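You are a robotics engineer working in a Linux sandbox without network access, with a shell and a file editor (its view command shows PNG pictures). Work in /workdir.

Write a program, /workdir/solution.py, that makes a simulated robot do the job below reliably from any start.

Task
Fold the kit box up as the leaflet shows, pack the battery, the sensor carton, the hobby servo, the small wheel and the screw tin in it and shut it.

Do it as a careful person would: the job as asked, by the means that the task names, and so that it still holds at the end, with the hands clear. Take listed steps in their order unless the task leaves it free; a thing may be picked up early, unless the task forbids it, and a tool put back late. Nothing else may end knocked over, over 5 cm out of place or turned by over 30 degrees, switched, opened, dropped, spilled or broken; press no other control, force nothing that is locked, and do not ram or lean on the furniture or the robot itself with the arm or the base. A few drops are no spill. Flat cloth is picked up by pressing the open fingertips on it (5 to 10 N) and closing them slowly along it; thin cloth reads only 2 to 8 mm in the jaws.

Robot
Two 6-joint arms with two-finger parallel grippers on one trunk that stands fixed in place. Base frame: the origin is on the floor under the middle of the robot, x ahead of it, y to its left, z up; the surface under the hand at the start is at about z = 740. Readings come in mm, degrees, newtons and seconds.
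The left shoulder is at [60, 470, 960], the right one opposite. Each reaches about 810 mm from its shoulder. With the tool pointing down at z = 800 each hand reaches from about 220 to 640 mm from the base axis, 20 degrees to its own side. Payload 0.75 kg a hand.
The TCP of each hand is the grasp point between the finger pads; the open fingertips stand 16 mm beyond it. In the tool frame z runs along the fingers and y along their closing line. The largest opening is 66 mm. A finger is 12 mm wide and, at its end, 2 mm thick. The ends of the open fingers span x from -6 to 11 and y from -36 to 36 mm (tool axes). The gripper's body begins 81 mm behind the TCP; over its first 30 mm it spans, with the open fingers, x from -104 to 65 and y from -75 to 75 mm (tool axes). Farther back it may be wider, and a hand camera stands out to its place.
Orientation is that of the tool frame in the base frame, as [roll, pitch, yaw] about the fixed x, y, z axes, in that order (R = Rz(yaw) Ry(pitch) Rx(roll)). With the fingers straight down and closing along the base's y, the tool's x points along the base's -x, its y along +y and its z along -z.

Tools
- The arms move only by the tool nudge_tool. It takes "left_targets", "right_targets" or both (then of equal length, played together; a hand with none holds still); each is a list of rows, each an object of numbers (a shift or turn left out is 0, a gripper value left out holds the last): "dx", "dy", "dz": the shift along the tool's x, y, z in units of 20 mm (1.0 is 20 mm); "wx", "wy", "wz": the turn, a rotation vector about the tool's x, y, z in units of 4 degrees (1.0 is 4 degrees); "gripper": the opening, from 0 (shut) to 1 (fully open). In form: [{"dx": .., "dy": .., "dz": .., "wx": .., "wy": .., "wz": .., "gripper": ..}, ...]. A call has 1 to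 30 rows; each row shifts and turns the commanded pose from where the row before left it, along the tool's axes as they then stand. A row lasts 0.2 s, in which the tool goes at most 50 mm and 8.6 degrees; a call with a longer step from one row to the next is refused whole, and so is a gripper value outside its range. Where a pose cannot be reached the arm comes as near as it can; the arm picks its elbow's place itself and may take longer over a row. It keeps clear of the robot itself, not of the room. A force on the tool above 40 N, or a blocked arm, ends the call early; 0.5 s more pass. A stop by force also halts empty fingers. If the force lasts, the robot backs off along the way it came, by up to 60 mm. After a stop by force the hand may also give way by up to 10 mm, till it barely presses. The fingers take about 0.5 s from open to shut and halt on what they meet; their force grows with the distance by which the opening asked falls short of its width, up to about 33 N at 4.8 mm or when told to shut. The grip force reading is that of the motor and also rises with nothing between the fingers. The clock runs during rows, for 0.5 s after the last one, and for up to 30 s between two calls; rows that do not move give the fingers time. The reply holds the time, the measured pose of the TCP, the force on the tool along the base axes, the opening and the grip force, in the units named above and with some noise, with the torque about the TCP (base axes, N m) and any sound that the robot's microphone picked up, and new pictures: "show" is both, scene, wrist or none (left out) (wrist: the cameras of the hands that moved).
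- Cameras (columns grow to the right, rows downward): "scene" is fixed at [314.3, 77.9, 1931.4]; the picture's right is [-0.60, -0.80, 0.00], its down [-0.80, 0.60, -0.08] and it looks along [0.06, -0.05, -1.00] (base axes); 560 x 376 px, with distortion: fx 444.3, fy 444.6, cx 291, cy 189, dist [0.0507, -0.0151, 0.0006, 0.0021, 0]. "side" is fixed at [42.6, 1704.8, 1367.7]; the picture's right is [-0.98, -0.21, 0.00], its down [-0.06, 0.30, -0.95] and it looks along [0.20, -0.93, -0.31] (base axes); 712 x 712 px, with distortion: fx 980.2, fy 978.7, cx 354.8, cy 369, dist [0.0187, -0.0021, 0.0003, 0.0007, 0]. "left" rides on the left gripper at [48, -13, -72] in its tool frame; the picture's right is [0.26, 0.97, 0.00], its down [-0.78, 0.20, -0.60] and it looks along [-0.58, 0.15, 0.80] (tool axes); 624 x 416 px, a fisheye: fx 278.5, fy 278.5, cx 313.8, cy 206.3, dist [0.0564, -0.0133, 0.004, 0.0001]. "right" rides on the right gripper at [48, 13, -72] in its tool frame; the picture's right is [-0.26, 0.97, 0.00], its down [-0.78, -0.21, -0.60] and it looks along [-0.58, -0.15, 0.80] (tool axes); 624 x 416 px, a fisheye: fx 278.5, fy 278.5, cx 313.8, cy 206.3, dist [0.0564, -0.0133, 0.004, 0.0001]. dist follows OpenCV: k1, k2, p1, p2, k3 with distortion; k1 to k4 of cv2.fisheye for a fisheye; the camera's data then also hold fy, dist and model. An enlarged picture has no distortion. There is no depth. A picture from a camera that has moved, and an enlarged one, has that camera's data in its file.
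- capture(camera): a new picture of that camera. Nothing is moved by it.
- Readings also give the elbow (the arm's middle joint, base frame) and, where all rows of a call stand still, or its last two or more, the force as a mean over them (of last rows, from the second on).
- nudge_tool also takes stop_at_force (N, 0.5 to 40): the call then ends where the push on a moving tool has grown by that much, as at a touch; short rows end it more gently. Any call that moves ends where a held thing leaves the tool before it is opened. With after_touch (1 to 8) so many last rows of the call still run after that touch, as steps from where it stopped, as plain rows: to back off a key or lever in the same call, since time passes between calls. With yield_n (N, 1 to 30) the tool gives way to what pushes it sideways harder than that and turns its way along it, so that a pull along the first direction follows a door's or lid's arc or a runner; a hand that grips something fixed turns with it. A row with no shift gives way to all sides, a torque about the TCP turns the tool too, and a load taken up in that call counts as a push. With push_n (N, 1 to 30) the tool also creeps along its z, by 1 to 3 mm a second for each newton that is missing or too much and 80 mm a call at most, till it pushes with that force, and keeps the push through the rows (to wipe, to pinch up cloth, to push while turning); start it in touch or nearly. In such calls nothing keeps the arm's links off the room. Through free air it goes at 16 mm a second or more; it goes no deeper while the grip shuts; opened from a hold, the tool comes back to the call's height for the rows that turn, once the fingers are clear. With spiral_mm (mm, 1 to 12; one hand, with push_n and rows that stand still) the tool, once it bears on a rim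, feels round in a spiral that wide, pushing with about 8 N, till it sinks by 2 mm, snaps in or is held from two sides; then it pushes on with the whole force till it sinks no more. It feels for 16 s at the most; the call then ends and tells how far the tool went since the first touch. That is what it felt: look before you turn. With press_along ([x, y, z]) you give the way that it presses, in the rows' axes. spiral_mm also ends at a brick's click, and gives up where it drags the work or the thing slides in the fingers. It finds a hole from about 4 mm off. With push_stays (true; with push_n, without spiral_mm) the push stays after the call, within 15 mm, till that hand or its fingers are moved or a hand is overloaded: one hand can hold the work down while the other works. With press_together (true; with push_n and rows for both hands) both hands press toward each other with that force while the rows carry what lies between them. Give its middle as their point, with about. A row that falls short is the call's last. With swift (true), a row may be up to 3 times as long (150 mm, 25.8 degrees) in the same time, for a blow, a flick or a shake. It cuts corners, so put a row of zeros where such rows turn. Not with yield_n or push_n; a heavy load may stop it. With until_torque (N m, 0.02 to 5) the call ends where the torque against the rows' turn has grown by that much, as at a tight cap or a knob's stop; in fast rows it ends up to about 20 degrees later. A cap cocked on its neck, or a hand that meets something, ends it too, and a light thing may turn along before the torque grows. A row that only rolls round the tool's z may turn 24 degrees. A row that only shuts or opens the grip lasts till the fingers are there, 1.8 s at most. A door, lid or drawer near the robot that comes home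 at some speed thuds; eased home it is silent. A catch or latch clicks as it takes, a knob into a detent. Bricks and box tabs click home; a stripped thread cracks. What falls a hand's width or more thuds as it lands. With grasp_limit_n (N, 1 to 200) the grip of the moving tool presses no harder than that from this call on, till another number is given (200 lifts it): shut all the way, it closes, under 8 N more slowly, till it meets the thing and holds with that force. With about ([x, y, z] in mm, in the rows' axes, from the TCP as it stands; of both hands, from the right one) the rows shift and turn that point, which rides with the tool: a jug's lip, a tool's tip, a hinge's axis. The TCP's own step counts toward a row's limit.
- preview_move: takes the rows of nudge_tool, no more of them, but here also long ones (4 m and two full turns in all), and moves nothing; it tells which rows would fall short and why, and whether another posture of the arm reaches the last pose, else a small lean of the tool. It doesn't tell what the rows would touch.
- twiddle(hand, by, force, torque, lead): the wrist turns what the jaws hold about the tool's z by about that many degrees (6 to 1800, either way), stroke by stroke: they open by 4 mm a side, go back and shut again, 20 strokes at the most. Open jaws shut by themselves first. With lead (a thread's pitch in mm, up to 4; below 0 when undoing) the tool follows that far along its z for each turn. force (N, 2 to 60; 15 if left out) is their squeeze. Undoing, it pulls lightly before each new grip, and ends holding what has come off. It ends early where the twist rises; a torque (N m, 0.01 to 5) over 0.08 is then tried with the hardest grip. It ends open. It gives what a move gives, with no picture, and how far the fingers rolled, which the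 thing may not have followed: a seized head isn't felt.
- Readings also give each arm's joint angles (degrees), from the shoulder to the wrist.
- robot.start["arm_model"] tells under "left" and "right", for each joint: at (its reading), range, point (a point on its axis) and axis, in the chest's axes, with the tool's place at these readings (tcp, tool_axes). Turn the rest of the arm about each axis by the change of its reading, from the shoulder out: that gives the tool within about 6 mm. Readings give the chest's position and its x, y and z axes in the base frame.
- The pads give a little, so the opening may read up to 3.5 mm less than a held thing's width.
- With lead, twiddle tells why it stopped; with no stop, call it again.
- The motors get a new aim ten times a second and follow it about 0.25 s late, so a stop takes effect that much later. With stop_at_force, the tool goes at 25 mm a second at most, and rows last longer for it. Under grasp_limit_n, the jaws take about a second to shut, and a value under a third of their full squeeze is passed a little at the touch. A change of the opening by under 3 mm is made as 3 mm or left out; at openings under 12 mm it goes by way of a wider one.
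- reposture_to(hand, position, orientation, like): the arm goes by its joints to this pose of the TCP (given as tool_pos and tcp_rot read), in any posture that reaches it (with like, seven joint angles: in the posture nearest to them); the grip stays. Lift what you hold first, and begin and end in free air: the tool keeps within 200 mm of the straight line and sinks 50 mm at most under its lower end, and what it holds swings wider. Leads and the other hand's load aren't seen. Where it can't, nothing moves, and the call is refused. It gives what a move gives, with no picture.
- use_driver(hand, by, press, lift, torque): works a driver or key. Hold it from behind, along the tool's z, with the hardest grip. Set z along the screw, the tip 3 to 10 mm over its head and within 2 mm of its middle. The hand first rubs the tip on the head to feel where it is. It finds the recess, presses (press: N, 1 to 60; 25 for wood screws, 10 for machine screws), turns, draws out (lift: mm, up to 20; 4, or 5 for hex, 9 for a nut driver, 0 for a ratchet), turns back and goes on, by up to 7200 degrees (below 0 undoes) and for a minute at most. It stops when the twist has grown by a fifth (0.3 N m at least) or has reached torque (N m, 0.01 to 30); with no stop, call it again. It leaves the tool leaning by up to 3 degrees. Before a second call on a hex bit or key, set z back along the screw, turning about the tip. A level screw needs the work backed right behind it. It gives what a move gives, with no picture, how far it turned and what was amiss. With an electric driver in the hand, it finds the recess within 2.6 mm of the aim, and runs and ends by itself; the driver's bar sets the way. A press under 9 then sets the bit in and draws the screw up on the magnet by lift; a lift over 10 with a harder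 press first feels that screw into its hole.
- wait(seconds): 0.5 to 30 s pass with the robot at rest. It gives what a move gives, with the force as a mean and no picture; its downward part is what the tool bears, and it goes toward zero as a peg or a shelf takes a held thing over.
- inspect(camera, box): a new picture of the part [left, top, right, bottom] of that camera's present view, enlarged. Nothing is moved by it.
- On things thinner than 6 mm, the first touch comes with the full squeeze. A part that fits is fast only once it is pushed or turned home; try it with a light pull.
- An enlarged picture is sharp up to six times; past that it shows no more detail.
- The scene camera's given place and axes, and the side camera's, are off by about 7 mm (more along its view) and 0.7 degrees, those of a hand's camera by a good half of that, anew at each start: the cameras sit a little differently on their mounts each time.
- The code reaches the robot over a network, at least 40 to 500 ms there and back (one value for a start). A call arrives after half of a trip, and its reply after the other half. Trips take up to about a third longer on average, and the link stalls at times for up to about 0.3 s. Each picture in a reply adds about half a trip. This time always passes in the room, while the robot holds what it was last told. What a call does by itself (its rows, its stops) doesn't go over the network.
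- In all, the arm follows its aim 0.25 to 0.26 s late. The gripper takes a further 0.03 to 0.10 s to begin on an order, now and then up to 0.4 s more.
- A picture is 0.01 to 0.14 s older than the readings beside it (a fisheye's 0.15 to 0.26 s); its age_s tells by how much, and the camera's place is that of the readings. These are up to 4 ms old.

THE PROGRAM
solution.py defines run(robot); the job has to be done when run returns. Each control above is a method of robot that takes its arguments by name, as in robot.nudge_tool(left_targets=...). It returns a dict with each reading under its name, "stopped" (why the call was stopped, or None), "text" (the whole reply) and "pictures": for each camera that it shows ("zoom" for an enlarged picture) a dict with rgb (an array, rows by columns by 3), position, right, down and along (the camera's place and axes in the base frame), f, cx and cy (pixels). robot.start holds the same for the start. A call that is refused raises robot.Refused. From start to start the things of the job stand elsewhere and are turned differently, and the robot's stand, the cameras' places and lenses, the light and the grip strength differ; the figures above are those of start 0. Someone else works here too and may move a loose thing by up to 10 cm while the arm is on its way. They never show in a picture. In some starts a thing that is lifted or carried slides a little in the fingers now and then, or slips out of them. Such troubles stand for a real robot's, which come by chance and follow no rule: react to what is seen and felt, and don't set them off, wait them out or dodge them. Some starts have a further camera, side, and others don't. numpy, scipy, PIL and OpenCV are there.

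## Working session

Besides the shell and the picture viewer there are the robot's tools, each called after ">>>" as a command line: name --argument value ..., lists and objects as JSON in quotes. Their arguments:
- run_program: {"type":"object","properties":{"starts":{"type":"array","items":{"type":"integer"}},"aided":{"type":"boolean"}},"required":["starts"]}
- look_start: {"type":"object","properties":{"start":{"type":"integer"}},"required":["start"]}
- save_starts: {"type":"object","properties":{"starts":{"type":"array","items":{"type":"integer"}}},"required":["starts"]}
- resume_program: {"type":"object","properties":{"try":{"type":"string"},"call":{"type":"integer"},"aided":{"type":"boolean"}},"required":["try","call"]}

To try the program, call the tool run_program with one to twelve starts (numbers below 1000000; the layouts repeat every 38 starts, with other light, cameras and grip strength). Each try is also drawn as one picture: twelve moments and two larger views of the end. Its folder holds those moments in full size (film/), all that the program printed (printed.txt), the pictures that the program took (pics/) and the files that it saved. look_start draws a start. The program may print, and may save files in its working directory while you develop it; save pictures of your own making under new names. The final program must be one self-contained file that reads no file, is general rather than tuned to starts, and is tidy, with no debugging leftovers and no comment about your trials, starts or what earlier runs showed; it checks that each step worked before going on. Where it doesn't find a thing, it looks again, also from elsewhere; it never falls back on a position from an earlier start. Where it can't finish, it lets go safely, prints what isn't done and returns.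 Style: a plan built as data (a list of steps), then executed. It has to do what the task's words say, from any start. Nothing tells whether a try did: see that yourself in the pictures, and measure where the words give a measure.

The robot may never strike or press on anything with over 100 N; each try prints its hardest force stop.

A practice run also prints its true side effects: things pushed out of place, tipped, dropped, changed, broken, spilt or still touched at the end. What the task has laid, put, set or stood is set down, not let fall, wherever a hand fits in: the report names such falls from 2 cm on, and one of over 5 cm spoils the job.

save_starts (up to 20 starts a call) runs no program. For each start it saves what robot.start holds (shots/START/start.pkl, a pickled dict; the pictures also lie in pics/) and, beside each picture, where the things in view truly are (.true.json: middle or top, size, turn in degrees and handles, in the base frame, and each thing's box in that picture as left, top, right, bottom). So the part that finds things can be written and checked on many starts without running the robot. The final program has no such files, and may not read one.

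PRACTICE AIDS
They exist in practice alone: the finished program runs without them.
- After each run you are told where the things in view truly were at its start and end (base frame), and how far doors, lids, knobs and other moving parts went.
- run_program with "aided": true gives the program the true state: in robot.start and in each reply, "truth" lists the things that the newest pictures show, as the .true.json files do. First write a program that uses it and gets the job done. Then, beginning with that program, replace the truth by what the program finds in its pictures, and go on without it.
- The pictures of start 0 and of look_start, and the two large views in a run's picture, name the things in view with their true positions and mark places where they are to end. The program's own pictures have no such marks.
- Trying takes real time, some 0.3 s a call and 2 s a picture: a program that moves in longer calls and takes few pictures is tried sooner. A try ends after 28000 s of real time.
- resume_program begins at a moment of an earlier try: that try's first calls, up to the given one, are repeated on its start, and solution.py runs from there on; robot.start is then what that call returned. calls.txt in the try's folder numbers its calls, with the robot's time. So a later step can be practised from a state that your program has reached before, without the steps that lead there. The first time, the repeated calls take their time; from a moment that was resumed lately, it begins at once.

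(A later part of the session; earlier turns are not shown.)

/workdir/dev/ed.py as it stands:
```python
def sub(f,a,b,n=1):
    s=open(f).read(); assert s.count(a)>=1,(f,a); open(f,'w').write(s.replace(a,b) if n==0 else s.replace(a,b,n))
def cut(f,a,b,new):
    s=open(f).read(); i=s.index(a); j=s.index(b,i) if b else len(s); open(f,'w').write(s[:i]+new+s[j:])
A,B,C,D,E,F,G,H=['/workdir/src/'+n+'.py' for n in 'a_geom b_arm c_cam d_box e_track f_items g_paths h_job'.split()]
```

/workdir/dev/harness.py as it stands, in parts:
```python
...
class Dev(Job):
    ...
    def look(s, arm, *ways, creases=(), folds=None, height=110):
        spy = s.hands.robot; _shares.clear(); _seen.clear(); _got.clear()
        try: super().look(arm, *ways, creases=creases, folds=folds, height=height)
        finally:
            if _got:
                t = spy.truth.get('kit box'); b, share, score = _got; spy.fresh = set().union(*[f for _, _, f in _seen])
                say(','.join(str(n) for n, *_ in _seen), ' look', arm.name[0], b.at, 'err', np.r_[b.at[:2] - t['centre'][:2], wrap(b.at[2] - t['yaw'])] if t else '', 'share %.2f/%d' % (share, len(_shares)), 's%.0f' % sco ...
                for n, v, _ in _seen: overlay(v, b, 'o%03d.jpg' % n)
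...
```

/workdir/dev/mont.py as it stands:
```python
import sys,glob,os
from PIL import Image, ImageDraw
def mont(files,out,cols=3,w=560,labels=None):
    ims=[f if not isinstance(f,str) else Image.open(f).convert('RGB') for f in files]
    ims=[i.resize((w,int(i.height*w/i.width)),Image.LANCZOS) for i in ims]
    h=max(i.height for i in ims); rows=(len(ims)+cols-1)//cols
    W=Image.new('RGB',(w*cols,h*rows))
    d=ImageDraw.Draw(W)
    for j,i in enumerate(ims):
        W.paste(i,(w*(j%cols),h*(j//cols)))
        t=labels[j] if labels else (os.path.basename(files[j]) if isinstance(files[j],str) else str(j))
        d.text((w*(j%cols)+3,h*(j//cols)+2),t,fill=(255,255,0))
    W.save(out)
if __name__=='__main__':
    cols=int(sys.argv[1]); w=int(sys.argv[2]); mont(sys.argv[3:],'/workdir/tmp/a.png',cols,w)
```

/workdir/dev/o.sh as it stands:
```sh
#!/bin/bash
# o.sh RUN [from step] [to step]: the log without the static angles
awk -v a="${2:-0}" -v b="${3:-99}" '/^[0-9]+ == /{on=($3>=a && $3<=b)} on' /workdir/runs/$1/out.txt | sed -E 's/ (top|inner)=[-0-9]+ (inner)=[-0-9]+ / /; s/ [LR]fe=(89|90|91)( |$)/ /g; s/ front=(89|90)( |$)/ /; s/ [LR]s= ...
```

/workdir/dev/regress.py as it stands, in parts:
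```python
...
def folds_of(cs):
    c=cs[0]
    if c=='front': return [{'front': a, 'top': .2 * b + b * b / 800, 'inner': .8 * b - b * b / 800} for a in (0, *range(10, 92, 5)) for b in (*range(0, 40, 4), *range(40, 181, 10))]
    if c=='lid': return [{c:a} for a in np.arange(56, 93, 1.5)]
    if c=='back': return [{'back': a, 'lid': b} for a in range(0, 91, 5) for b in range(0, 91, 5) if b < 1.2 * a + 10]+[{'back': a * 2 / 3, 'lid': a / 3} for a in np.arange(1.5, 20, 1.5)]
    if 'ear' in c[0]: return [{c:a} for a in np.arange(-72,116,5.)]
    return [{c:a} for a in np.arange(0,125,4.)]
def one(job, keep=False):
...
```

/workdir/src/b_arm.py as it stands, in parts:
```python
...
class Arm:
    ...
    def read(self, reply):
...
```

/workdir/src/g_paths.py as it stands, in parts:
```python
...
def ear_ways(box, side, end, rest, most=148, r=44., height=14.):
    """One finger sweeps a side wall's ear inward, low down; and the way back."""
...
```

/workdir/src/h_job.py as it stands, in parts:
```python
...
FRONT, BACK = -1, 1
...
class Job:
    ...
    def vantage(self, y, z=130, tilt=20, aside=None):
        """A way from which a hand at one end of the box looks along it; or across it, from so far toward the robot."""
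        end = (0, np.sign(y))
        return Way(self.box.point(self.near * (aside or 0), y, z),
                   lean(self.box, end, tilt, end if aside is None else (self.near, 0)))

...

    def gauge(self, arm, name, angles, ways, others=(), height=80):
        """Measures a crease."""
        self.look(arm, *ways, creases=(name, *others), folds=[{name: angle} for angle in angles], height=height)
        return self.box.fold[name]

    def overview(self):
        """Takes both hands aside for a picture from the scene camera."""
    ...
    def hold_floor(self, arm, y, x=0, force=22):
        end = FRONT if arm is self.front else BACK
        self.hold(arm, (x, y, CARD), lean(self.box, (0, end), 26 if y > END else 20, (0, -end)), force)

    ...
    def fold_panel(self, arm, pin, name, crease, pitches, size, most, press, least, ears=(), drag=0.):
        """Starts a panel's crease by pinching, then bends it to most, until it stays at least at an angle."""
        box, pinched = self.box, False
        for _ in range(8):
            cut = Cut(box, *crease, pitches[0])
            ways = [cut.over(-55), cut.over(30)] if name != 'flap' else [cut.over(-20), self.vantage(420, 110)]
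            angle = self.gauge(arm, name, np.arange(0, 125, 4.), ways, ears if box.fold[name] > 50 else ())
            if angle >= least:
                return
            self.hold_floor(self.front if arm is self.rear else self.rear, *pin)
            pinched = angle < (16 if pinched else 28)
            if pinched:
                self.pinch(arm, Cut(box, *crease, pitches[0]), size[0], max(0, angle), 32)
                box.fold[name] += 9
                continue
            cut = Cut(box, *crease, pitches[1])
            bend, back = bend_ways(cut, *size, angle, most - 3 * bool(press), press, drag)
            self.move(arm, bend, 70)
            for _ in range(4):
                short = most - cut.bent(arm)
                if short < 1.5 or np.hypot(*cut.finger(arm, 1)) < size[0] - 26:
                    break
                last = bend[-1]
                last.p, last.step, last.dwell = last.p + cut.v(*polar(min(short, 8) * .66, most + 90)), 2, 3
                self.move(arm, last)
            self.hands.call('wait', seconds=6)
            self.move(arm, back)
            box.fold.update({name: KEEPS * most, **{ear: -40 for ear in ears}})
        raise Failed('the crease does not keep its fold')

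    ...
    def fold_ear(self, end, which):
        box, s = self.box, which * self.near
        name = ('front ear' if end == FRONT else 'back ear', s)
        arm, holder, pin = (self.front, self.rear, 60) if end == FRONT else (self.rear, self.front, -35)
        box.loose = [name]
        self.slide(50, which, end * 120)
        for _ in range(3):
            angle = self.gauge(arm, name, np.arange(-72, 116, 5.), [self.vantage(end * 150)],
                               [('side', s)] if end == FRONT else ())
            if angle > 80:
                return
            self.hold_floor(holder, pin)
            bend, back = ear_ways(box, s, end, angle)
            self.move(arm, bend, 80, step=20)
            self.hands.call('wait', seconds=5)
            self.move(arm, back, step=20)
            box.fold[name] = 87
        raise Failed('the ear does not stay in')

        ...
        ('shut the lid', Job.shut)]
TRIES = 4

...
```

```bash
cd /workdir; dev/o.sh 085_start141 0 3 | cut -c1-220 | head -90; cat dev/vlib.py
```

```text
0 == 0 find the blank and the things t=0
12 item battery [444. 405. 117.] 0.84 true [441.0, 408.0, 749.0] -61.0
12 item sensor carton [641. 323. 11.] 0.84 true [642.0, 329.0, 750.0] 12.0
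12 item hobby servo [385. 314. 150.5] 0.81 true [390.0, 314.0, 750.0] 63.0
12 item small wheel [498. -364. 0.] 0.77 true [506.0, -363.0, 750.0] -92.0
12 item screw tin [602. -434. 0.] 0.91 true [607.0, -431.0, 750.0] 15.0
12 == 1 make room around the blank t=32
13 sight hobby servo True [393. 312. 153.5] 0.86 [390.0, 314.0, 750.0]
14 sight hobby servo True [393. 313. 152.] 0.84 [390.0, 314.0, 750.0]
16 miss [-0.9 0.4 -0. ] l [164 -196 4] F[2 0 1] w39 | r [32 488 249] F[-1 -1 0] w66
18 miss [2.7 -0.1 0.1] l [58 -265 4] F[3 2 8] w39 | r [33 488 249] F[-1 0 0] w66
19 == 2 fold up the far side t=52
20 look r [492.4 68.7 160.4] err [-0.6 -0.3 -0.6] share 0.90/1 | 
21 miss [1.9 -1.6 0.4] l [2 -177 5] F[7 -1 17] w0 | r [1 250 151] F[1 1 0] w66
22 miss [3.7 2.4 -1.1] l [2 -177 5] F[4 -1 16] w0 | r [4 284 2] F[2 4 14] w0
24 look r [426.5 49.3 174.2] err [-0.5 -0.7 -0.8] share 0.86/9 | 
25 miss [2.2 -3.2 0.8] l [2 -179 5] F[4 -1 16] w0 | r [6 252 152] F[-1 -1 0] w66
26 miss [3.3 3.5 -1. ] l [2 -179 5] F[4 -1 17] w0 | r [3 285 2] F[3 4 18] w0
28 look r [412. 49.9 177.6] err [-1. -0.1 -0.4] share 0.87/9 | 
29 miss [3.2 -1.3 0.8] l [3 -177 5] F[5 -3 18] w0 | r [3 249 152] F[-1 0 -1] w66
30 miss [3. 2.7 -1.1] l [3 -177 5] F[4 -2 19] w0 | r [3 284 2] F[2 2 14] w0
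32 look r [404.3 50.1 178.7] err [0.3 -0.9 -0.3] share 0.88/1 | 
34,35 look l [405.4 53.2 178.5] err [1.4 2.2 -0.5] share 0.91/2 s93 Ls=1(0) | 
37 miss [2.2 1.8 -1.7] l [-120 -67 104] F[2 -1 0] w66 | r [34 49 3] F[1 2 22] w0
38 miss [2.1 -2.4 -0.4] l [-114 -53 3] F[3 -2 25] w66 | r [34 49 3] F[-2 -2 20] w0
39 miss [0.5 -0.9 0.9] l [-116 -51 47] F[4 -3 2] w66 | r [35 49 3] F[0 -1 28] w0
40,41 look l [402.8 54.5 179.8] err [0.8 2.5 -1.2] share 0.86/2 s77 Ls=15(15) | front=1 Ls=15
42 miss [1.8 -2.2 -0.2] l [-114 -52 3] F[2 -2 26] w66 | r [33 49 3] F[-3 -1 23] w0
43 miss [0.7 0.6 -0.2] l [-115 -50 46] F[5 -2 1] w66 | r [34 49 3] F[1 -1 27] w0
44,45 look l [402.8 53.7 180. ] err [1.8 0.7 -1. ] share 0.82/2 s80 Ls=24(26) | front=1 Ls=26
47 miss [-3.5 -3.5 1.5] l [-30 -54 26] F[-6 2 11] w66 | r [36 46 3] F[0 -2 24] w0
48 miss [-3.9 -2.9 3. ] l [-28 -53 23] F[-2 -3 21] w66 | r [36 46 3] F[1 -1 25] w0
49 miss [-4.5 -2.7 3.2] l [-28 -53 22] F[-1 -4 19] w66 | r [36 46 3] F[2 1 27] w0
52,53,54 look l [396.1 59.4 182.8] err [-0.9 4.4 -0.2] share 0.73/36 s1 Ls=87(88) Lfe=-43(-14) Lbe=-37(-14) | Ls=88 Lfe=-14 Lbe=-14
54 TROUBLE a panel cannot be made out ['fold_side', 'fold_panel', 'gauge', 'look', 'look']
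54 at l [-85 -72 150] F[-5 3 -1] w66 | r [36 46 3] F[-1 2 25] w0
55 peek trouble Ls=88 Lfe=-14 Lbe=-14
59 found again [402.8 53.7 180. ]
60,61,62 look l [395.6 59.8 182.8] err [-1.4 4.8 -0.2] share 0.75/36 s-9 Ls=86(88) Lfe=-30(-14) Lbe=-35(-14) | Ls=88 Lfe=-14 Lbe=-14
62 TROUBLE a panel cannot be made out ['fold_side', 'fold_panel', 'gauge', 'look', 'look']
62 at l [-85 -70 154] F[-4 3 -1] w66 | r [253 285 288] F[-1 -1 0] w0
63 peek trouble Ls=88 Lfe=-14 Lbe=-14
66 found again [402.8 53.7 180. ]
67,68,69 look l [395.4 59.4 182.7] err [-1.6 4.4 -0.3] share 0.73/36 s0 Ls=86(88) Lfe=-30(-14) Lbe=-35(-14) | Ls=88 Lfe=-14 Lbe=-14
69 TROUBLE a panel cannot be made out ['fold_side', 'fold_panel', 'gauge', 'look', 'look']
69 at l [-86 -70 154] F[-4 4 -1] w66 | r [252 282 292] F[1 1 -1] w0
70 peek trouble Ls=88 Lfe=-14 Lbe=-14
73 found again [402.8 53.7 180. ]
74,75,76 look l [395.7 58.5 182.9] err [-1.3 3.5 -0.1] share 0.73/36 s2 Ls=85(88) Lfe=-27(-14) Lbe=-32(-14) | Ls=88 Lfe=-14 Lbe=-14
76 TROUBLE a panel cannot be made out ['fold_side', 'fold_panel', 'gauge', 'look', 'look']
76 at l [-86 -70 153] F[-4 4 -1] w66 | r [254 285 288] F[0 0 0] w0
77 peek trouble Ls=88 Lfe=-14 Lbe=-14
77 GAVE UP fold up the far side
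# offline helpers: saved views with the truth
import sys, pickle, glob, json, os, time, re, numpy as np, cv2
sys.path.insert(0,'/workdir/dev')
for f in sorted(glob.glob(os.environ.get('SRC','/workdir/src')+'/[a-f]_*.py')): exec(open(f).read())
np.set_printoptions(precision=1, suppress=True, linewidth=200)
from PIL import Image
from mont import mont
NAMES = {'front': 'front wall', 'top': 'wall top', 'inner': 'inner wall', 'back': 'back wall', 'lid': 'lid', 'flap': 'lid flap'}
for _s, _w in ((1, 'right'), (-1, 'left')):
    NAMES.update({('side', _s): _w + ' side', ('front ear', _s): _w + ' front ear', ('back ear', _s): _w + ' back ear', ('wing', _s): _w + ' lid wing'})
def name(c):
    if c[0] in 'RL': return ({'s':'side','fe':'front ear','be':'back ear','w':'wing'}[c[1:]], 1 if c[0]=='R' else -1)
    return c
class A: mount=np.zeros(6)
EDGE={3:275,8:275,16:275,19:275,22:275,26:275,29:285,35:275,27:340}
import functools
@functools.cache
def jobdict(run): return pickle.load(open(max(glob.glob(f'/workdir/runs/{run}/ck_*.pkl'),key=os.path.getmtime),'rb'))[3]
def load(run,n):
    b, views, _, T, fresh = pickle.load(open(f'/workdir/runs/{run}/v{n:03d}.pkl','rb'))
    box=Box(0,0,0); box.__dict__.update(b[1]); d,rgb=views[0]; d=d[1]; rgb=cv2.imdecode(rgb,1)
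    pic=dict(position=d['p'],right=d['R'][:,0],down=d['R'][:,1],along=d['R'][:,2],f=d['f'][0],fy=d['f'][1],cx=d['c'][0],cy=d['c'][1],model=d['model'],dist=d['k'],rgb=rgb)
    v=View(pic); v.rgb=rgb.astype(np.float32); v.red=v.rgb[...,0].copy(); v.arm=A; v.seat=d['seat']; v.width=d['width']
    J=jobdict(run); v.note_ground(J['edge'],J['stand'])
    v.place=lambda v=v,p=v.p,R=v.R: v.__dict__.update(p=p,R=R)
    true={c:T['kit box '+n]['now'] for c,n in NAMES.items() if 'kit box '+n in fresh}
    return box,v,T,true
def looks(run):
    for l in open(f'/workdir/runs/{run}/out.txt'):
        m=re.match(r'([\d,]+)  look . \[(.*?)\].*share \S+ (s-?\d+)?(.*?)\|',l)
        if m: yield [int(n) for n in m[1].split(',')],np.array(m[2].split(),float),bool(m[3]),[name(c) for c in re.findall(r'(\w+)=-?\d+\(',m[4])]
def runs(*pats): return sorted(os.path.basename(d) for p in pats for d in glob.glob('/workdir/runs/'+p) if os.path.exists(d+'/out.txt'))
def overlay(view,box,k=1.5):
    im=cv2.resize((255*(view.rgb/255)**.7).astype('u1'),None,fx=k,fy=k); rims=visible_rims(view,box)
    if rims:
        good,e=colour_edges(view,*rims[2:5],2.5)
        for p,q,g in zip(rims[2],e,good): cv2.circle(im,tuple(int(c) for c in np.round((p*k+(k-1)/2)*4)),7,(0,255,0) if g and np.linalg.norm(p-q)<2 else (255,0,0),-1,cv2.LINE_AA,2)
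    return Image.fromarray(im)
```

```bash
cd /workdir; export OMP_NUM_THREADS=1; python3 dev/regress.py 085_start141:52 085_start141:60
```

```text
085_start141 [52, 53, 54] 0.72/9 s2 Ls=87(88) Lfe=-42(-14) Lbe=-37(-14) [-0.9  4.4 -0.2] 4.2s
085_start141 [60, 61, 62] 0.73/9 s-6 Ls=86(88) Lfe=-31(-14) Lbe=-35(-14) [-1.4  4.9 -0.2] 4.3s
```

View /workdir/tmp/a.png

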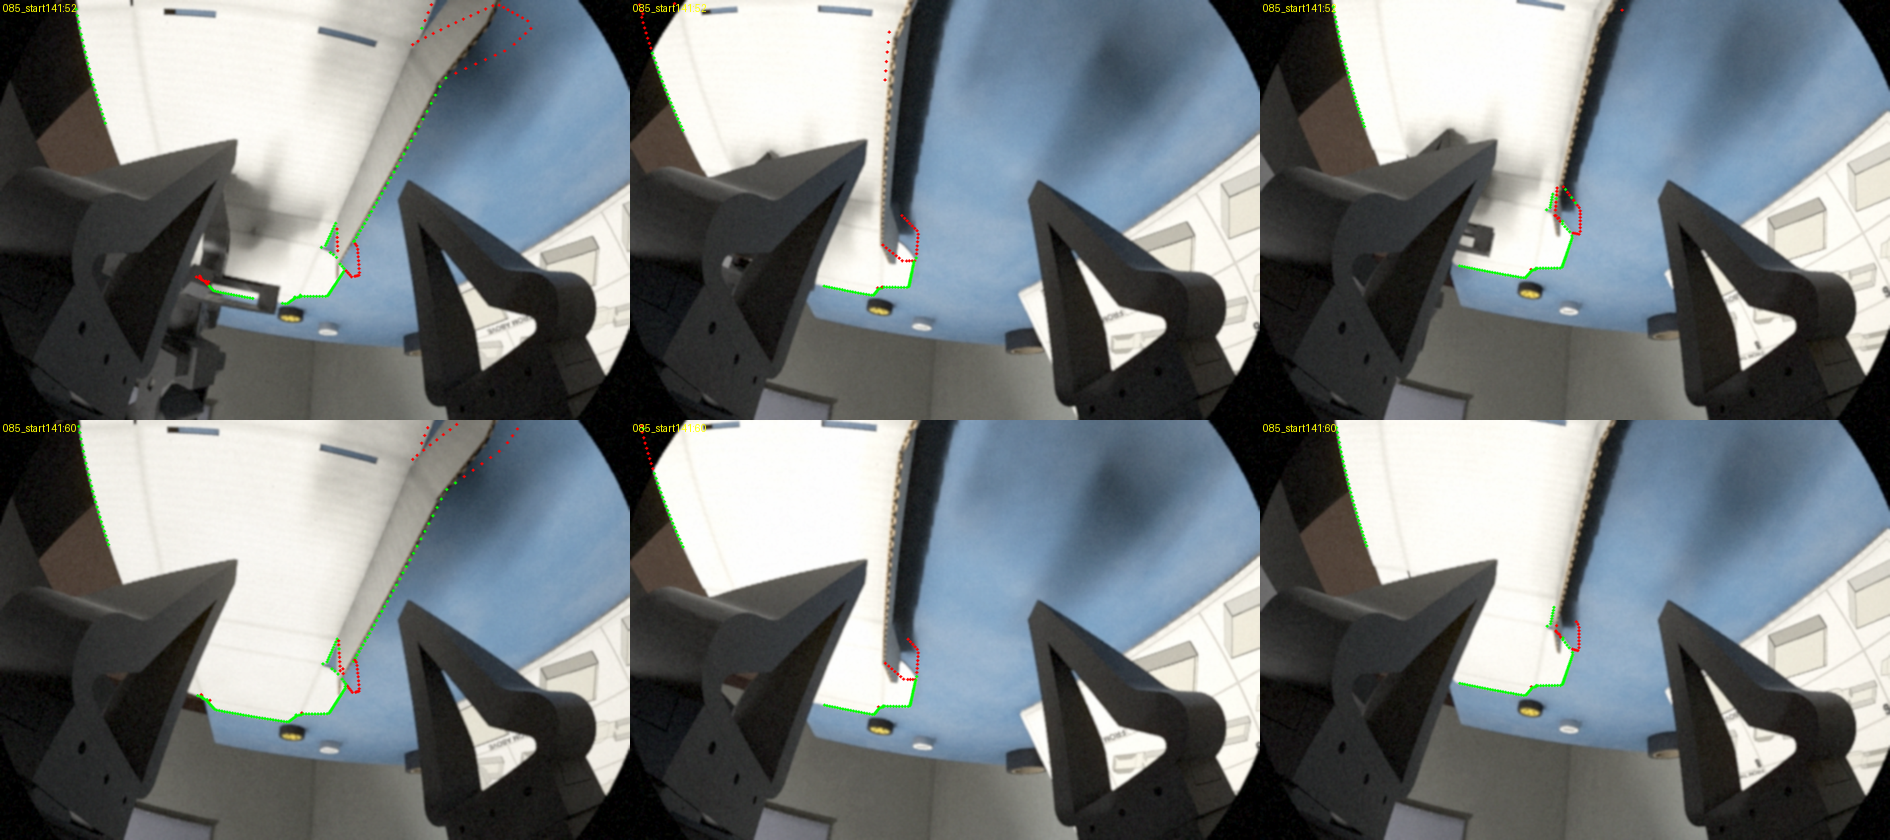

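```bash
cd /workdir; export OMP_NUM_THREADS=1; cp -r src tmp/src085; cat > tmp/e1.py <<'EOF'
exec(open('/workdir/dev/ed.py').read())
sub(H,'''    def gauge(self, arm, name, angles, ways, others=(), height=80):
        """Measures a crease."""
        self.look(arm, *ways, creases=(name, *others), folds=[{name: angle} for angle in angles], height=height)
        return self.box.fold[name]

''','')
sub(H,'''            angle = self.gauge(arm, name, np.arange(0, 125, 4.), ways, ears if box.fold[name] > 50 else ())
            if angle >= least:''','''            splayed = ears if box.fold[name] > 50 else ()
            folds = [{name: a, **dict.fromkeys(splayed, b)}
                     for a in np.arange(0, 125, 4.) for b in ((0, -14, -28, -42) if splayed else (0,))]
            self.look(arm, *ways, creases=(name, *splayed), folds=folds, height=80)
            angle = box.fold[name]
            if angle >= least:''')
sub(H,'''            angle = self.gauge(arm, name, np.arange(-72, 116, 5.), [self.vantage(end * 150)],
                               [('side', s)] if end == FRONT else ())
            if angle > 80:
                return
            self.hold_floor(holder, pin)
            bend, back = ear_ways(box, s, end, angle)''','''            self.look(arm, self.vantage(end * 150), creases=(name, ('side', s)) if end == FRONT else (name,),
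                      folds=[{name: a} for a in np.arange(-72, 116, 5.)], height=80)
            if box.fold[name] > 80:
                return
            self.hold_floor(holder, pin)
            bend, back = ear_ways(box, s, end, box.fold[name])''')
sub(H,'TRIES = 4','TRIES = 7')
EOF
python3 tmp/e1.py; grep -n "gauge(" src/* dev/*.py | head; sed -i 's|    return \[{c:a} for a in np.arange(0,125,4.)\]|    return [{c:a,**dict.fromkeys(cs[1:],b)} for a in np.arange(0,125,4.) for b in ((0,-14,-28,-42) if cs[1:] else (0,))]|' dev/regress.py; python3 dev/regress.py 085_start141:52 085_start141:60 085_start141:67 085_start141:74;  ONLY='[LR]s' python3 dev/regress.py '085_*' '083_*'
```

```text
dev/x1.py:6:        def gauge():
dev/x1.py:8:            return s.gauge(F, name, np.arange(0, 60, 4.), [w])
dev/x1.py:9:        gauge(); at0 = box.at.copy()
dev/x1.py:23:        a = gauge()
085_start141 [52, 53, 54] 0.81/9 s68 Ls=87(88) Lfe=-16(-14) Lbe=-14(-14) [-0.7  3.7 -0.2] 6.0s
085_start141 [60, 61, 62] 0.84/9 s58 Ls=87(88) Lfe=-18(-14) Lbe=-13(-14) [-1.   3.7 -0.2] 6.5s
085_start141 [67, 68, 69] 0.84/9 s55 Ls=86(88) Lfe=-18(-14) Lbe=-13(-14) [-1.1  4.  -0.4] 5.8s
085_start141 [74, 75, 76] 0.85/9 s62 Ls=86(88) Lfe=-18(-14) Lbe=-13(-14) [-0.8  2.5 -0.1] 6.6s
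224 looks 60 s; mean share 0.845 share<.65: 0 angle err median 0.7, >4: 0, >7: 0 of 177
083_start35 [83, 84] 0.90/1 s111 Rs=94(94) Rfe=-50(-39) Rbe=-39(-39) [ 4.3  0.6 -0.7] 0.5s
083_start77 [69, 70] 0.85/1 s123 Rs=94(94) Rfe=-47(-39) Rbe=-39(-39) [-3.5 -0.5 -1.1] 0.5s
083_start84 [60, 61] 0.84/1 s118 Rs=94(93) Rfe=-46(-37) Rbe=-37(-37) [-2.7  2.9  0.6] 0.5s
085_start129 [73, 74] 0.85/1 s120 Rs=94(94) Rfe=-51(-41) Rbe=-41(-41) [-1.9  1.7 -0.2] 0.5s
085_start139 [67, 68] 0.91/1 s122 Rs=95(94) Rfe=-47(-41) Rbe=-41(-41) [ 2.8  2.1 -0.2] 0.5s
```

```bash
cd /workdir; cat dev/harness.py 2>/dev/null | head -200 || ls dev; ls dev; cat dev/build.sh
```

```text
# ================================================================ dev harness (not in the final program)
import json, pickle, time, os, traceback
from PIL import Image
np.set_printoptions(precision=1, suppress=True, linewidth=200)
_out = open('out.txt', 'w')
def say(*a): print(*a, file=_out, flush=True)
NAMES = {'front': 'front wall', 'top': 'wall top', 'inner': 'inner wall', 'back': 'back wall', 'lid': 'lid', 'flap': 'lid flap'}
for _s, _w in ((1, 'right'), (-1, 'left')):
    NAMES.update({('side', _s): _w + ' side', ('front ear', _s): _w + ' front ear', ('back ear', _s): _w + ' back ear', ('wing', _s): _w + ' lid wing'})
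def short(name): return name if isinstance(name, str) else ('R' if name[1] > 0 else 'L') + ''.join(w[0] for w in name[0].split())
class Spy:
    def __init__(s, robot, n=0):
        s._r = robot; s.start = robot.start; s.Refused = robot.Refused; s.n = n; s.truth = {}; s.fresh = set(); s.log = open('log.jsonl', 'w'); s.note(robot.start); s.last = robot.start; s.tag = ''; s.peak = 0
    def note(s, r):
        if r.get('truth'):
            s.fresh = {t['name'] for t in r['truth']}
            s.truth.update({t['name']: t for t in r['truth']})
    def __getattr__(s, name):
        def f(**k):
            s.n += 1
            try: r = getattr(s._r, name)(**k)
            except s.Refused as e:
                say(s.n, 'REFUSED', name, e); raise
            s.note(r)
            if 'clock' in r: s.last = r
            d = {a: b for a, b in r.items() if a not in ('pictures', 'text')}
            d['n'] = s.n; d['call'] = name; d['tag'] = s.tag; d['pics'] = list(r.get('pictures') or [])
            if not d['pics']: d.pop('truth', None)
            s.log.write(json.dumps(d, default=str) + '\n'); s.log.flush()
            odd = {a: b for a, b in d.items() if not a.startswith(('left_', 'right_', 'chest', 'clock', 'truth', 'n', 'call', 'tag', 'pics', 'stop')) and 'joints allow' not in a and b and name not in ('inspect', 'capture')}
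            if odd: say(s.n, '!!', str(odd)[:200])
            return r
        return f
    def true(s, c):
        n = 'kit box ' + NAMES[c]; return '%.0f' % s.truth[n]['now'] if n in s.fresh else '?'
    def folds(s): return ' '.join('%s=%s' % (short(c), s.true(c)) for c in NAMES if s.true(c) not in ('?', '0', '-0'))
def pack(o):
    t = type(o).__name__
    if t == 'Arm': return ('@arm', o.name)
    if t == 'Hands': return ('@hands', {a.name: dict(a.__dict__) for a in o.arms}, o.clicks)
    if t == 'Item': return ('@item', o.name, o.at, o.score)
    if t in ('Box', 'View'): return ('@' + t, {k: pack(v) for k, v in o.__dict__.items() if k not in ('rgb', 'red', 'blueness', 'hidden', 'void', 'bare', 'board')})
    if isinstance(o, dict): return {pack(k): pack(v) for k, v in o.items()}
    if isinstance(o, (list, tuple)): return type(o)(pack(v) for v in o)
    return o
def save(job, i):
    spy = job.hands.robot
    pickle.dump((spy.n, i, spy.truth, {k: pack(v) for k, v in job.__dict__.items()}), open('ck_%d.pkl' % spy.n, 'wb'))
def load(robot, path):
    n, i, truth, d = pickle.load(open('/workdir/runs/' + path, 'rb'))
    spy = Spy(robot, n); spy.truth = {**truth, **spy.truth}
    hands = Hands.__new__(Hands); hands.robot = spy; hands.reply = robot.start; hands.clicks = d['hands'][2]
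    for name, a in d['hands'][1].items():
        arm = Arm.__new__(Arm); arm.__dict__.update(a); setattr(hands, name, arm)
    hands.arms = hands.left, hands.right
    def un(o):
        if isinstance(o, tuple) and o and isinstance(o[0], str) and o[0].startswith('@'):
            if o[0] == '@arm': return getattr(hands, o[1])
            if o[0] == '@hands': return hands
            if o[0] == '@item':
                x, = [it for it in make_items() if it.name == o[1]]; x.at, x.score = o[2:]; return x
            c = globals()[o[0][1:]]; x = c.__new__(c); x.__dict__.update({k: un(v) for k, v in o[1].items()}); return x
        if isinstance(o, dict): return {un(k): un(v) for k, v in o.items()}
        if isinstance(o, (list, tuple)): return type(o)(un(v) for v in o)
        return o
    job = Dev.__new__(Dev); job.__dict__.update({k: un(v) for k, v in d.items()})
    return job, i
def overlay(view, box, name):
    im = cv2.resize((255 * (view.rgb / 255) ** .7).astype('u1'), None, fx=1.5, fy=1.5, interpolation=cv2.INTER_LINEAR)
    rims = visible_rims(view, box)
    if rims:
        good, e = colour_edges(view, *rims[2:5], 2.5)
        for a, b, g in zip(rims[2], e, good): cv2.circle(im, tuple(int(c) for c in np.round((a * 1.5 + .25) * 4)), 6, (0, 255, 0) if g and np.linalg.norm(a - b) < 2 else (255, 0, 0), -1, cv2.LINE_AA, 2)
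    Image.fromarray(im).save(name, quality=85)
_track = track; _locate = locate; _shares = []; _got = []
def track(*a, **k):
    _shares.append(0); return _track(*a, **k)
def locate(b, views, *a):
    r = _locate(b, views, *a); _got[:] = r
    for v in views: v.place()
    return r
_seen = []
class Dev(Job):
    def view(s, arm, way=None, height=110):
        v = super().view(arm, way, height); spy = s.hands.robot; _seen.append((spy.n, v, set(spy.fresh)))
        pickle.dump((pack(s.box), [(pack(v), cv2.imencode('.png', v.rgb.astype('u1'))[1])], None, spy.truth, spy.fresh), open('v%03d.pkl' % spy.n, 'wb'))
        return v
    def look(s, arm, *ways, creases=(), folds=None, height=110):
        spy = s.hands.robot; _shares.clear(); _seen.clear(); _got.clear()
        try: super().look(arm, *ways, creases=creases, folds=folds, height=height)
        finally:
            if _got:
                t = spy.truth.get('kit box'); b, share, score = _got; spy.fresh = set().union(*[f for _, _, f in _seen])
                say(','.join(str(n) for n, *_ in _seen), ' look', arm.name[0], b.at, 'err', np.r_[b.at[:2] - t['centre'][:2], wrap(b.at[2] - t['yaw'])] if t else '', 'share %.2f/%d' % (share, len(_shares)), 's%.0f' % score if folds else '', ' '.join('%s=%.0f(%s)' % (short(c), b.fold[c], spy.true(c)) for c in creases), '|', spy.folds() if len(creases) else '')
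                for n, v, _ in _seen: overlay(v, b, 'o%03d.jpg' % n)
    def tell(s, tag):
        b = s.box
        say(s.hands.robot.n, '  ', tag, ' | '.join('%s %s F%s w%.0f' % (a.name[0], b.local(a.tip()).round().astype(int), (a.force @ b.R).round().astype(int), a.width) for a in s.hands.arms))
    def move(s, arm, ways, height=None, **k):
        try: super().move(arm, ways, height, **k)
        finally:
            if arm.push.any() or k.get('grasp_limit_n'): s.tell('miss %s' % ((arm.tip() - arm.goal[0]) @ s.box.R))
            if PEEK and height is None: s.peek('m', *PEEK)
    def gauge_gap(s):
        r = super().gauge_gap(); spy = s.hands.robot; overlay(_seen[-1][1], s.box, 'o%03d.jpg' % spy.n)
        say(spy.n, '  GAP %.0f lid=%.0f(%s)' % (r[0], lid_angle(*r, s.box.fold['flap']), spy.true('lid'))); return r
    def items_now(s, items):
        T = s.hands.robot.truth
        for it in items:
            say(s.hands.robot.n, ' item', it.name, it.at, '%.2f' % it.score, 'true', T[it.name]['centre'] if it.name in T else None, T[it.name]['yaw'] if it.name in T else None)
    def search(s, items, scene): super().search(items, scene); s.items_now(items)
    def overview(s):
        v = super().overview(); Image.fromarray(v.rgb.astype('u1')).save('s%03d.jpg' % s.hands.robot.n); return v
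    def find_again(s):
        super().find_again(); say(s.hands.robot.n, '  found again', s.box.at)
    def rake(s, item, arm):
        a = item.at.copy(); super().rake(item, arm); say(s.hands.robot.n, '  RAKE', item.name, a, item.at)
    def sighted(s, item, view):
        r = super().sighted(item, view); sc = [look.find(view, item.at[:2] - 40, item.at[:2] + 40)[1] for look in {item, item.on_card}]
        T = s.hands.robot.truth; say(s.hands.robot.n, ' sight', item.name, r, item.at, ' '.join('%.2f' % x for x in sorted(sc)), 'in' * s.in_box(item), T[item.name]['centre'] if item.name in T else ''); return r
    def let_go(s):
        s.peek('trouble'); super().let_go()
    def peek(s, tag, at=(0, 30, 25), half=220):
        spy = s.hands.robot
        if not spy.truth: return
        cam = 'side' if 'side' in FIXED else 'scene'
        v = FIXED[cam]; P = s.box.point(at); u = v.project(P); k = half * v.f[0] / np.linalg.norm(P - v.p); W, H = v.size
        box = [int(max(0, u[0] - k)), int(max(0, u[1] - k * H / W)), int(min(W, u[0] + k)), int(min(H, u[1] + k * H / W))]
        if box[2] - box[0] < 20 or box[3] - box[1] < 20: return
        im = spy.inspect(camera=cam, box=box)['pictures']['zoom']['rgb']
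        Image.fromarray((255 * (im / 255.) ** .7).astype('u1')).save('p%03d_%s.jpg' % (spy.n, tag), quality=90)
        say(spy.n, '  peek', tag, spy.folds())
FIXED = {}
PEEK = None
def run(robot):
    global RESUME
    def off(path):
        d = pickle.load(open('/workdir/runs/' + path, 'rb'))[3]['hands'][1]
        return sum(np.linalg.norm(d[a]['reading'][0] - robot.start[a + '_tool_pos']) for a in d)
    if RESUME and robot.start['clock'] > 1:
        RESUME = min(RESUME.split(','), key=off)
        job, first = load(robot, RESUME); FIXED.update(pickle.load(open('/workdir/runs/' + RESUME.split('/')[0] + '/fixed.pkl', 'rb')))
        for c, d in FIXED.items(): FIXED[c] = View.__new__(View); FIXED[c].__dict__.update(d[1])
    else:
        job, first = Dev(Spy(robot)), 0; FIXED.update({c: View(p) for c, p in robot.start['pictures'].items() if c in ('scene', 'side')})
    pickle.dump(pack(FIXED), open('fixed.pkl', 'wb'))
    spy = job.hands.robot
    try:
        for i, (label, step, *args) in list(enumerate(PLAN))[first:LAST]:
            save(job, i); spy.tag = label; say(spy.n, '== %d %s t=%.0f' % (i, label, spy.last['clock']))
            def logged(job, *args):
                try: getattr(job, step.__name__)(*args)
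                except Exception as e:
                    if not isinstance(e, Failed): say('CRASH', traceback.format_exc())
                    say(spy.n, 'TROUBLE', e, [f.name for f in traceback.extract_tb(e.__traceback__)][1:]); job.tell('at'); raise
            if not attempt(job, label, logged, *args):
                say(spy.n, 'GAVE UP', label); return
        save(job, i + 1); job.let_go(); say(spy.n, 'DONE t=%.0f' % spy.last['clock'])
    except Exception:
        say('CRASH', traceback.format_exc())
build.sh
ckl.py
e1.py
e10.py
e11.py
e12.py
e13.py
e14.py
e15.py
e16.py
e17.py
e18.py
e19.py
e2.py
e20.py
e21.py
e22.py
e23.py
e24.py
e25.py
e26.py
e27.py
e28.py
e29.py
e3.py
e30.py
e31.py
e32.py
e33.py
e34.py
e35.py
e36.py
e37.py
e4.py
e5.py
e6.py
e7.py
e8.py
e9.py
ed.py
fake.py
fakeall.sh
fakelib.py
fakemove.py
fold1.py
fold2.py
fold3.py
fold4.py
fold5.py
harness.py
job0.py
lib0.py
mont.py
o.sh
off.py
regress.py
sens.py
show.sh
sum.py
util.py
vis0.py
vlib.py
x1.py
x10.py
x11.py
x12.py
x2.py
x3.py
x4.py
x9.py
#!/bin/bash
# usage: build.sh [RESUME ck path or -] [LAST step] [extra files]   (dev build);  build.sh final
cd /workdir
if [ "$1" = final ]; then cat src/[a-h]_*.py > solution.py
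else r=${1:--}; { cat src/[a-h]_*.py dev/harness.py "${@:3}"; [ "$r" = - ] && echo "RESUME = None" || echo "RESUME = '$r'"; echo "LAST = ${2:-99}"; } > solution.py; fi
python3 -m py_compile solution.py
```

```bash
cd /workdir; export OMP_NUM_THREADS=1; dev/o.sh 085_start124 0 1 | cut -c1-200 | head -20; echo; dev/o.sh 085_start127 15 17 | cut -c1-220; echo; dev/o.sh 085_start128 17 18 | cut -c1-220; grep -h "sight" runs/085_*/out.txt | awk '{print}' | grep -v True | cut -c1-160
```

```text
0 == 0 find the blank and the things t=0
11 TROUBLE the pictures of the blank do not agree ['survey', 'calibrate']
11 at l [-12 -66 89] F[-2 2 -1] w66 | r [52 226 89] F[-4 -2 0] w66
12 peek trouble 
14 found again [366.4 122.3 192. ]
26 item battery [429. 409. 64.] 0.84 true [425.0, 408.0, 749.0] -116.0
26 item sensor carton [531. 356. 128.] 0.80 true [520.0, 355.0, 750.0] -51.0
26 item hobby servo [298. 400. 11.] 0.85 true [290.0, 399.0, 750.0] -78.0
26 item small wheel [296. -426. 0.] 0.87 true [289.0, -426.0, 750.0] 121.0
26 item screw tin [307. -336. 0.] 0.95 true [299.0, -337.0, 750.0] -102.0
26 == 1 make room around the blank t=77
27 sight screw tin True [309. -335. 0.] 0.96 0.97 [299.0, -337.0, 750.0]
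28 sight screw tin True [309. -335. 0.] 0.96 0.97 [299.0, -337.0, 750.0]
30 miss [0.4 -0.4 -1. ] l [23 -264 250] F[-1 1 0] w66 | r [156 438 3] F[1 1 1] w46
32 miss [3.7 0.6 -0.3] l [24 -264 250] F[-1 1 0] w66 | r [119 493 3] F[2 0 8] w46

205 == 15 pack the battery t=766
207 look l [409.1 24.7 178.1] err [-0.9 -0.3 0.1] share 0.77/1 | 
208 look r [407.6 23.3 178.4] err [-2.4 -1.7 0.4] share 0.92/1 | 
209 sight battery True [625. 261. 92.5] 0.84 [633.0, 260.0, 749.0]
210 sight battery True [627. 260. 91.] 0.84 [633.0, 260.0, 749.0]
211 miss [3.4 -2.4 -3.5] l [-212 -247 19] F[3 -1 15] w0 | r [1 298 150] F[-2 0 0] w66
214 sight battery True [441. 549. 93.] 0.87 [441.0, 548.0, 749.0]
214 RAKE battery [625. 261. 92.5] [441. 549. 93.]
215 sight battery True [441. 549. 93.] 0.85 [441.0, 548.0, 749.0]
217 miss [2.5 -0.7 -1.7] l [-16 -527 3] F[2 1 2] w36 | r [1 298 152] F[-1 0 0] w66
218 TROUBLE stopped in row 21 (left hand): the held thing left the tool; the commanded pose is now the measured one ['pack', 'carry', 'move', 'move', 'move', 'play']
218 at l [17 -175 60] F[1 -1 -1] w0 | r [0 298 152] F[0 -1 1] w66
219 peek trouble flap=67 Rw=96 Lw=102
223 found again [407.6 23.3 178.4]
224 look r [408.3 23.2 178.4] err [-1.7 -1.8 0.4] share 0.75/1 | 
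225 sight battery True [444. 268.7 12.5] 0.86 [447.0, 271.0, 749.0]
226 sight battery True [446. 269.7 12.5] 0.89 [447.0, 271.0, 749.0]
228 miss [-0.4 -0.3 -0.2] l [-31 -248 4] F[1 0 1] w0 | r [0 299 151] F[1 1 0] w66
228 TROUBLE the battery is not properly in the fingers ['pack', 'grasp']
228 at l [-31 -248 4] F[1 0 1] w0 | r [0 299 151] F[1 1 0] w66
229 peek trouble flap=67 Rw=96 Lw=102
233 found again [408.3 23.2 178.4]
234 look r [408.6 23.1 178.3] err [-1.4 -1.9 0.3] share 0.81/1 | 
235 sight battery True [424. 355.7 16. ] 0.69 [423.0, 357.0, 749.0]
236 sight battery True [422. 356.7 11. ] 0.90 [423.0, 357.0, 749.0]
238 miss [0.6 -0.1 -0.8] l [-3 -334 4] F[2 -1 0] w36 | r [-1 299 151] F[1 1 0] w66
239 TROUBLE stopped in row 6 (left hand): the held thing left the tool; the commanded pose is now the measured one ['pack', 'carry', 'move', 'move', 'move', 'play']
239 at l [-3 -332 36] F[-1 0 -3] w10 | r [-1 299 151] F[1 0 0] w66
240 peek trouble flap=67 Rw=96 Lw=102
244 found again [408.6 23.1 178.3]
245 look r [408.3 23.1 178.4] err [-1.7 -1.9 0.4] share 0.82/1 | 
246 sight battery True [420.8 356.8 11. ] 0.88 [422.0, 358.0, 749.0]
247 sight battery True [421.8 357.8 11. ] 0.90 [422.0, 358.0, 749.0]
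249 miss [0.3 -0.9 -0.4] l [-4 -336 4] F[2 0 1] w36 | r [-1 299 151] F[1 1 0] w66
251 look r [408.4 22.9 178.4] err [-1.6 -2.1 0.4] share 0.86/1 | 
252 miss [1. -0.4 0.9] l [31 4 7] F[4 -4 7] w36 | r [-1 299 151] F[0 0 0] w66
254 sight battery True [378.3 20.2 0. ] 0.89 in [380.0, 21.0, 752.0]
254 == 16 pack the sensor carton t=926
255 look r [407.6 22.9 178.4] err [-2.4 -2.1 0.4] share 0.87/1 | 
256 sight sensor carton False [437. 448. 80.] 0.01 [374.0, 241.0, 750.0]
257 sight sensor carton False [437. 448. 80.] 0.01 [374.0, 241.0, 750.0]
261 item sensor carton [375. 240. 45.] 0.85 true [374.0, 241.0, 750.0] 45.0
262 sight sensor carton True [374. 240. 45.] 0.94 [374.0, 241.0, 750.0]
263 sight sensor carton True [374. 242. 45.] 0.92 [374.0, 241.0, 750.0]
265 miss [-0.3 -1.7 -1.2] l [40 -220 3] F[0 0 0] w42 | r [94 406 251] F[1 0 0] w66
267 look r [407.4 21. 178.3] err [-2.6 -4. 0.3] share 0.74/1 | 
268 miss [2.5 -0.2 -0.6] l [-34 -42 6] F[1 -1 8] w42 | r [93 404 252] F[1 0 -1] w66
270 sight sensor carton True [444.6 64.5 88. ] 0.86 in [445.0, 67.0, 753.0]
270 == 17 pack the hobby servo t=973
271 look r [408.5 22.9 178.5] err [-1.5 -2.1 0.5] share 0.90/1 | 
272 sight hobby servo True [515. 286. 286.5] 0.89 [515.0, 286.0, 750.0]
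273 sight hobby servo True [514. 286. 286.5] 0.88 [515.0, 286.0, 750.0]
275 miss [0.3 0.2 1. ] l [-95 -275 5] F[2 -1 0] w39 | r [1 301 151] F[1 0 1] w66
277 look r [408.3 22.8 178.4] err [-1.7 -2.2 0.4] share 0.80/1 | 
278 miss [0.6 -1.5 2.4] l [38 -59 9] F[3 -4 9] w39 | r [0 301 151] F[0 0 1] w66
280 sight hobby servo True [373.7 70.3 269. ] 0.88 in [375.0, 74.0, 753.0]

217 == 17 pack the hobby servo t=788
218 look r [406.9 20.3 179. ] err [1.9 -3.7 -0. ] share 0.90/1 | 
219 sight hobby servo True [293. 376. 189.] 0.87 [287.0, 377.0, 750.0]
220 sight hobby servo True [295. 376. 188.5] 0.86 [287.0, 377.0, 750.0]
222 miss [-0.6 -0. 0.1] l [108 -355 5] F[-1 0 0] w39 | r [0 300 147] F[0 0 1] w66
223 TROUBLE stopped in row 12 (left hand): the held thing left the tool; the commanded pose is now the measured one ['pack', 'carry', 'move', 'move', 'move', 'play']
223 at l [78 -218 42] F[2 -1 1] w11 | r [0 300 147] F[1 1 1] w66
224 peek trouble flap=68 Rw=98 Lw=98
228 found again [406.9 20.3 179. ]
229 look r [408.5 20.5 179. ] err [3.5 -3.5 -0. ] share 0.89/1 | 
230 sight hobby servo True [312. 306.2 160. ] 0.74 [306.0, 309.0, 750.0]
231 sight hobby servo True [312. 307.2 158.5] 0.87 [306.0, 309.0, 750.0]
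233 miss [-0.7 -0.6 0.1] l [92 -282 5] F[2 -1 0] w39 | r [0 300 151] F[1 0 0] w66
234 TROUBLE stopped in row 10 (left hand): the held thing left the tool; the commanded pose is now the measured one ['pack', 'carry', 'move', 'move', 'move', 'play']
234 at l [75 -217 40] F[2 -1 1] w10 | r [0 300 151] F[0 1 1] w66
235 peek trouble flap=68 Rw=98 Lw=98
239 found again [408.5 20.5 179. ]
240 look r [407.8 20.5 179. ] err [2.8 -3.5 -0. ] share 0.88/1 | 
241 sight hobby servo True [320.5 292.6 152. ] 0.85 [313.0, 294.0, 750.0]
242 sight hobby servo True [319.5 292.6 152. ] 0.87 [313.0, 294.0, 750.0]
244 miss [-0.1 -0.6 0.5] l [84 -267 5] F[1 -1 2] w39 | r [0 299 152] F[1 1 0] w66
246 look r [407.5 20.1 179. ] err [2.5 -3.9 0. ] share 0.78/1 | 
247 miss [0.6 -2.1 1.5] l [38 -40 8] F[2 -2 9] w39 | r [-1 298 152] F[0 0 0] w66
249 sight hobby servo True [371.4 68.2 89.5] 0.82 in [369.0, 72.0, 753.0]
249 == 18 pack the small wheel t=881
250 look l [408. 21.5 179. ] err [3. -2.5 0. ] share 0.74/1 | 
251 sight small wheel True [318. -501. 0.] 0.90 [315.0, -499.0, 750.0]
252 sight small wheel True [319. -501. 0.] 0.87 [315.0, -499.0, 750.0]
254 miss [0.5 0.2 0.7] l [1 -261 149] F[-2 0 -1] w66 | r [81 524 5] F[2 0 4] w52
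256 look l [409.6 20.8 178.9] err [4.6 -3.2 -0.1] share 0.71/1 | 
257 miss [1.1 0.3 1.9] l [3 -262 150] F[-1 1 -1] w66 | r [-32 49 8] F[4 6 9] w52
259 sight small wheel True [442.7 -26.3 0. ] 0.83 in [440.0, -26.0, 753.0]
256  sight sensor carton False [437. 448.  80.] 0.01  [374.0, 241.0, 750.0]
257  sight sensor carton False [437. 448.  80.] 0.01  [374.0, 241.0, 750.0]
```

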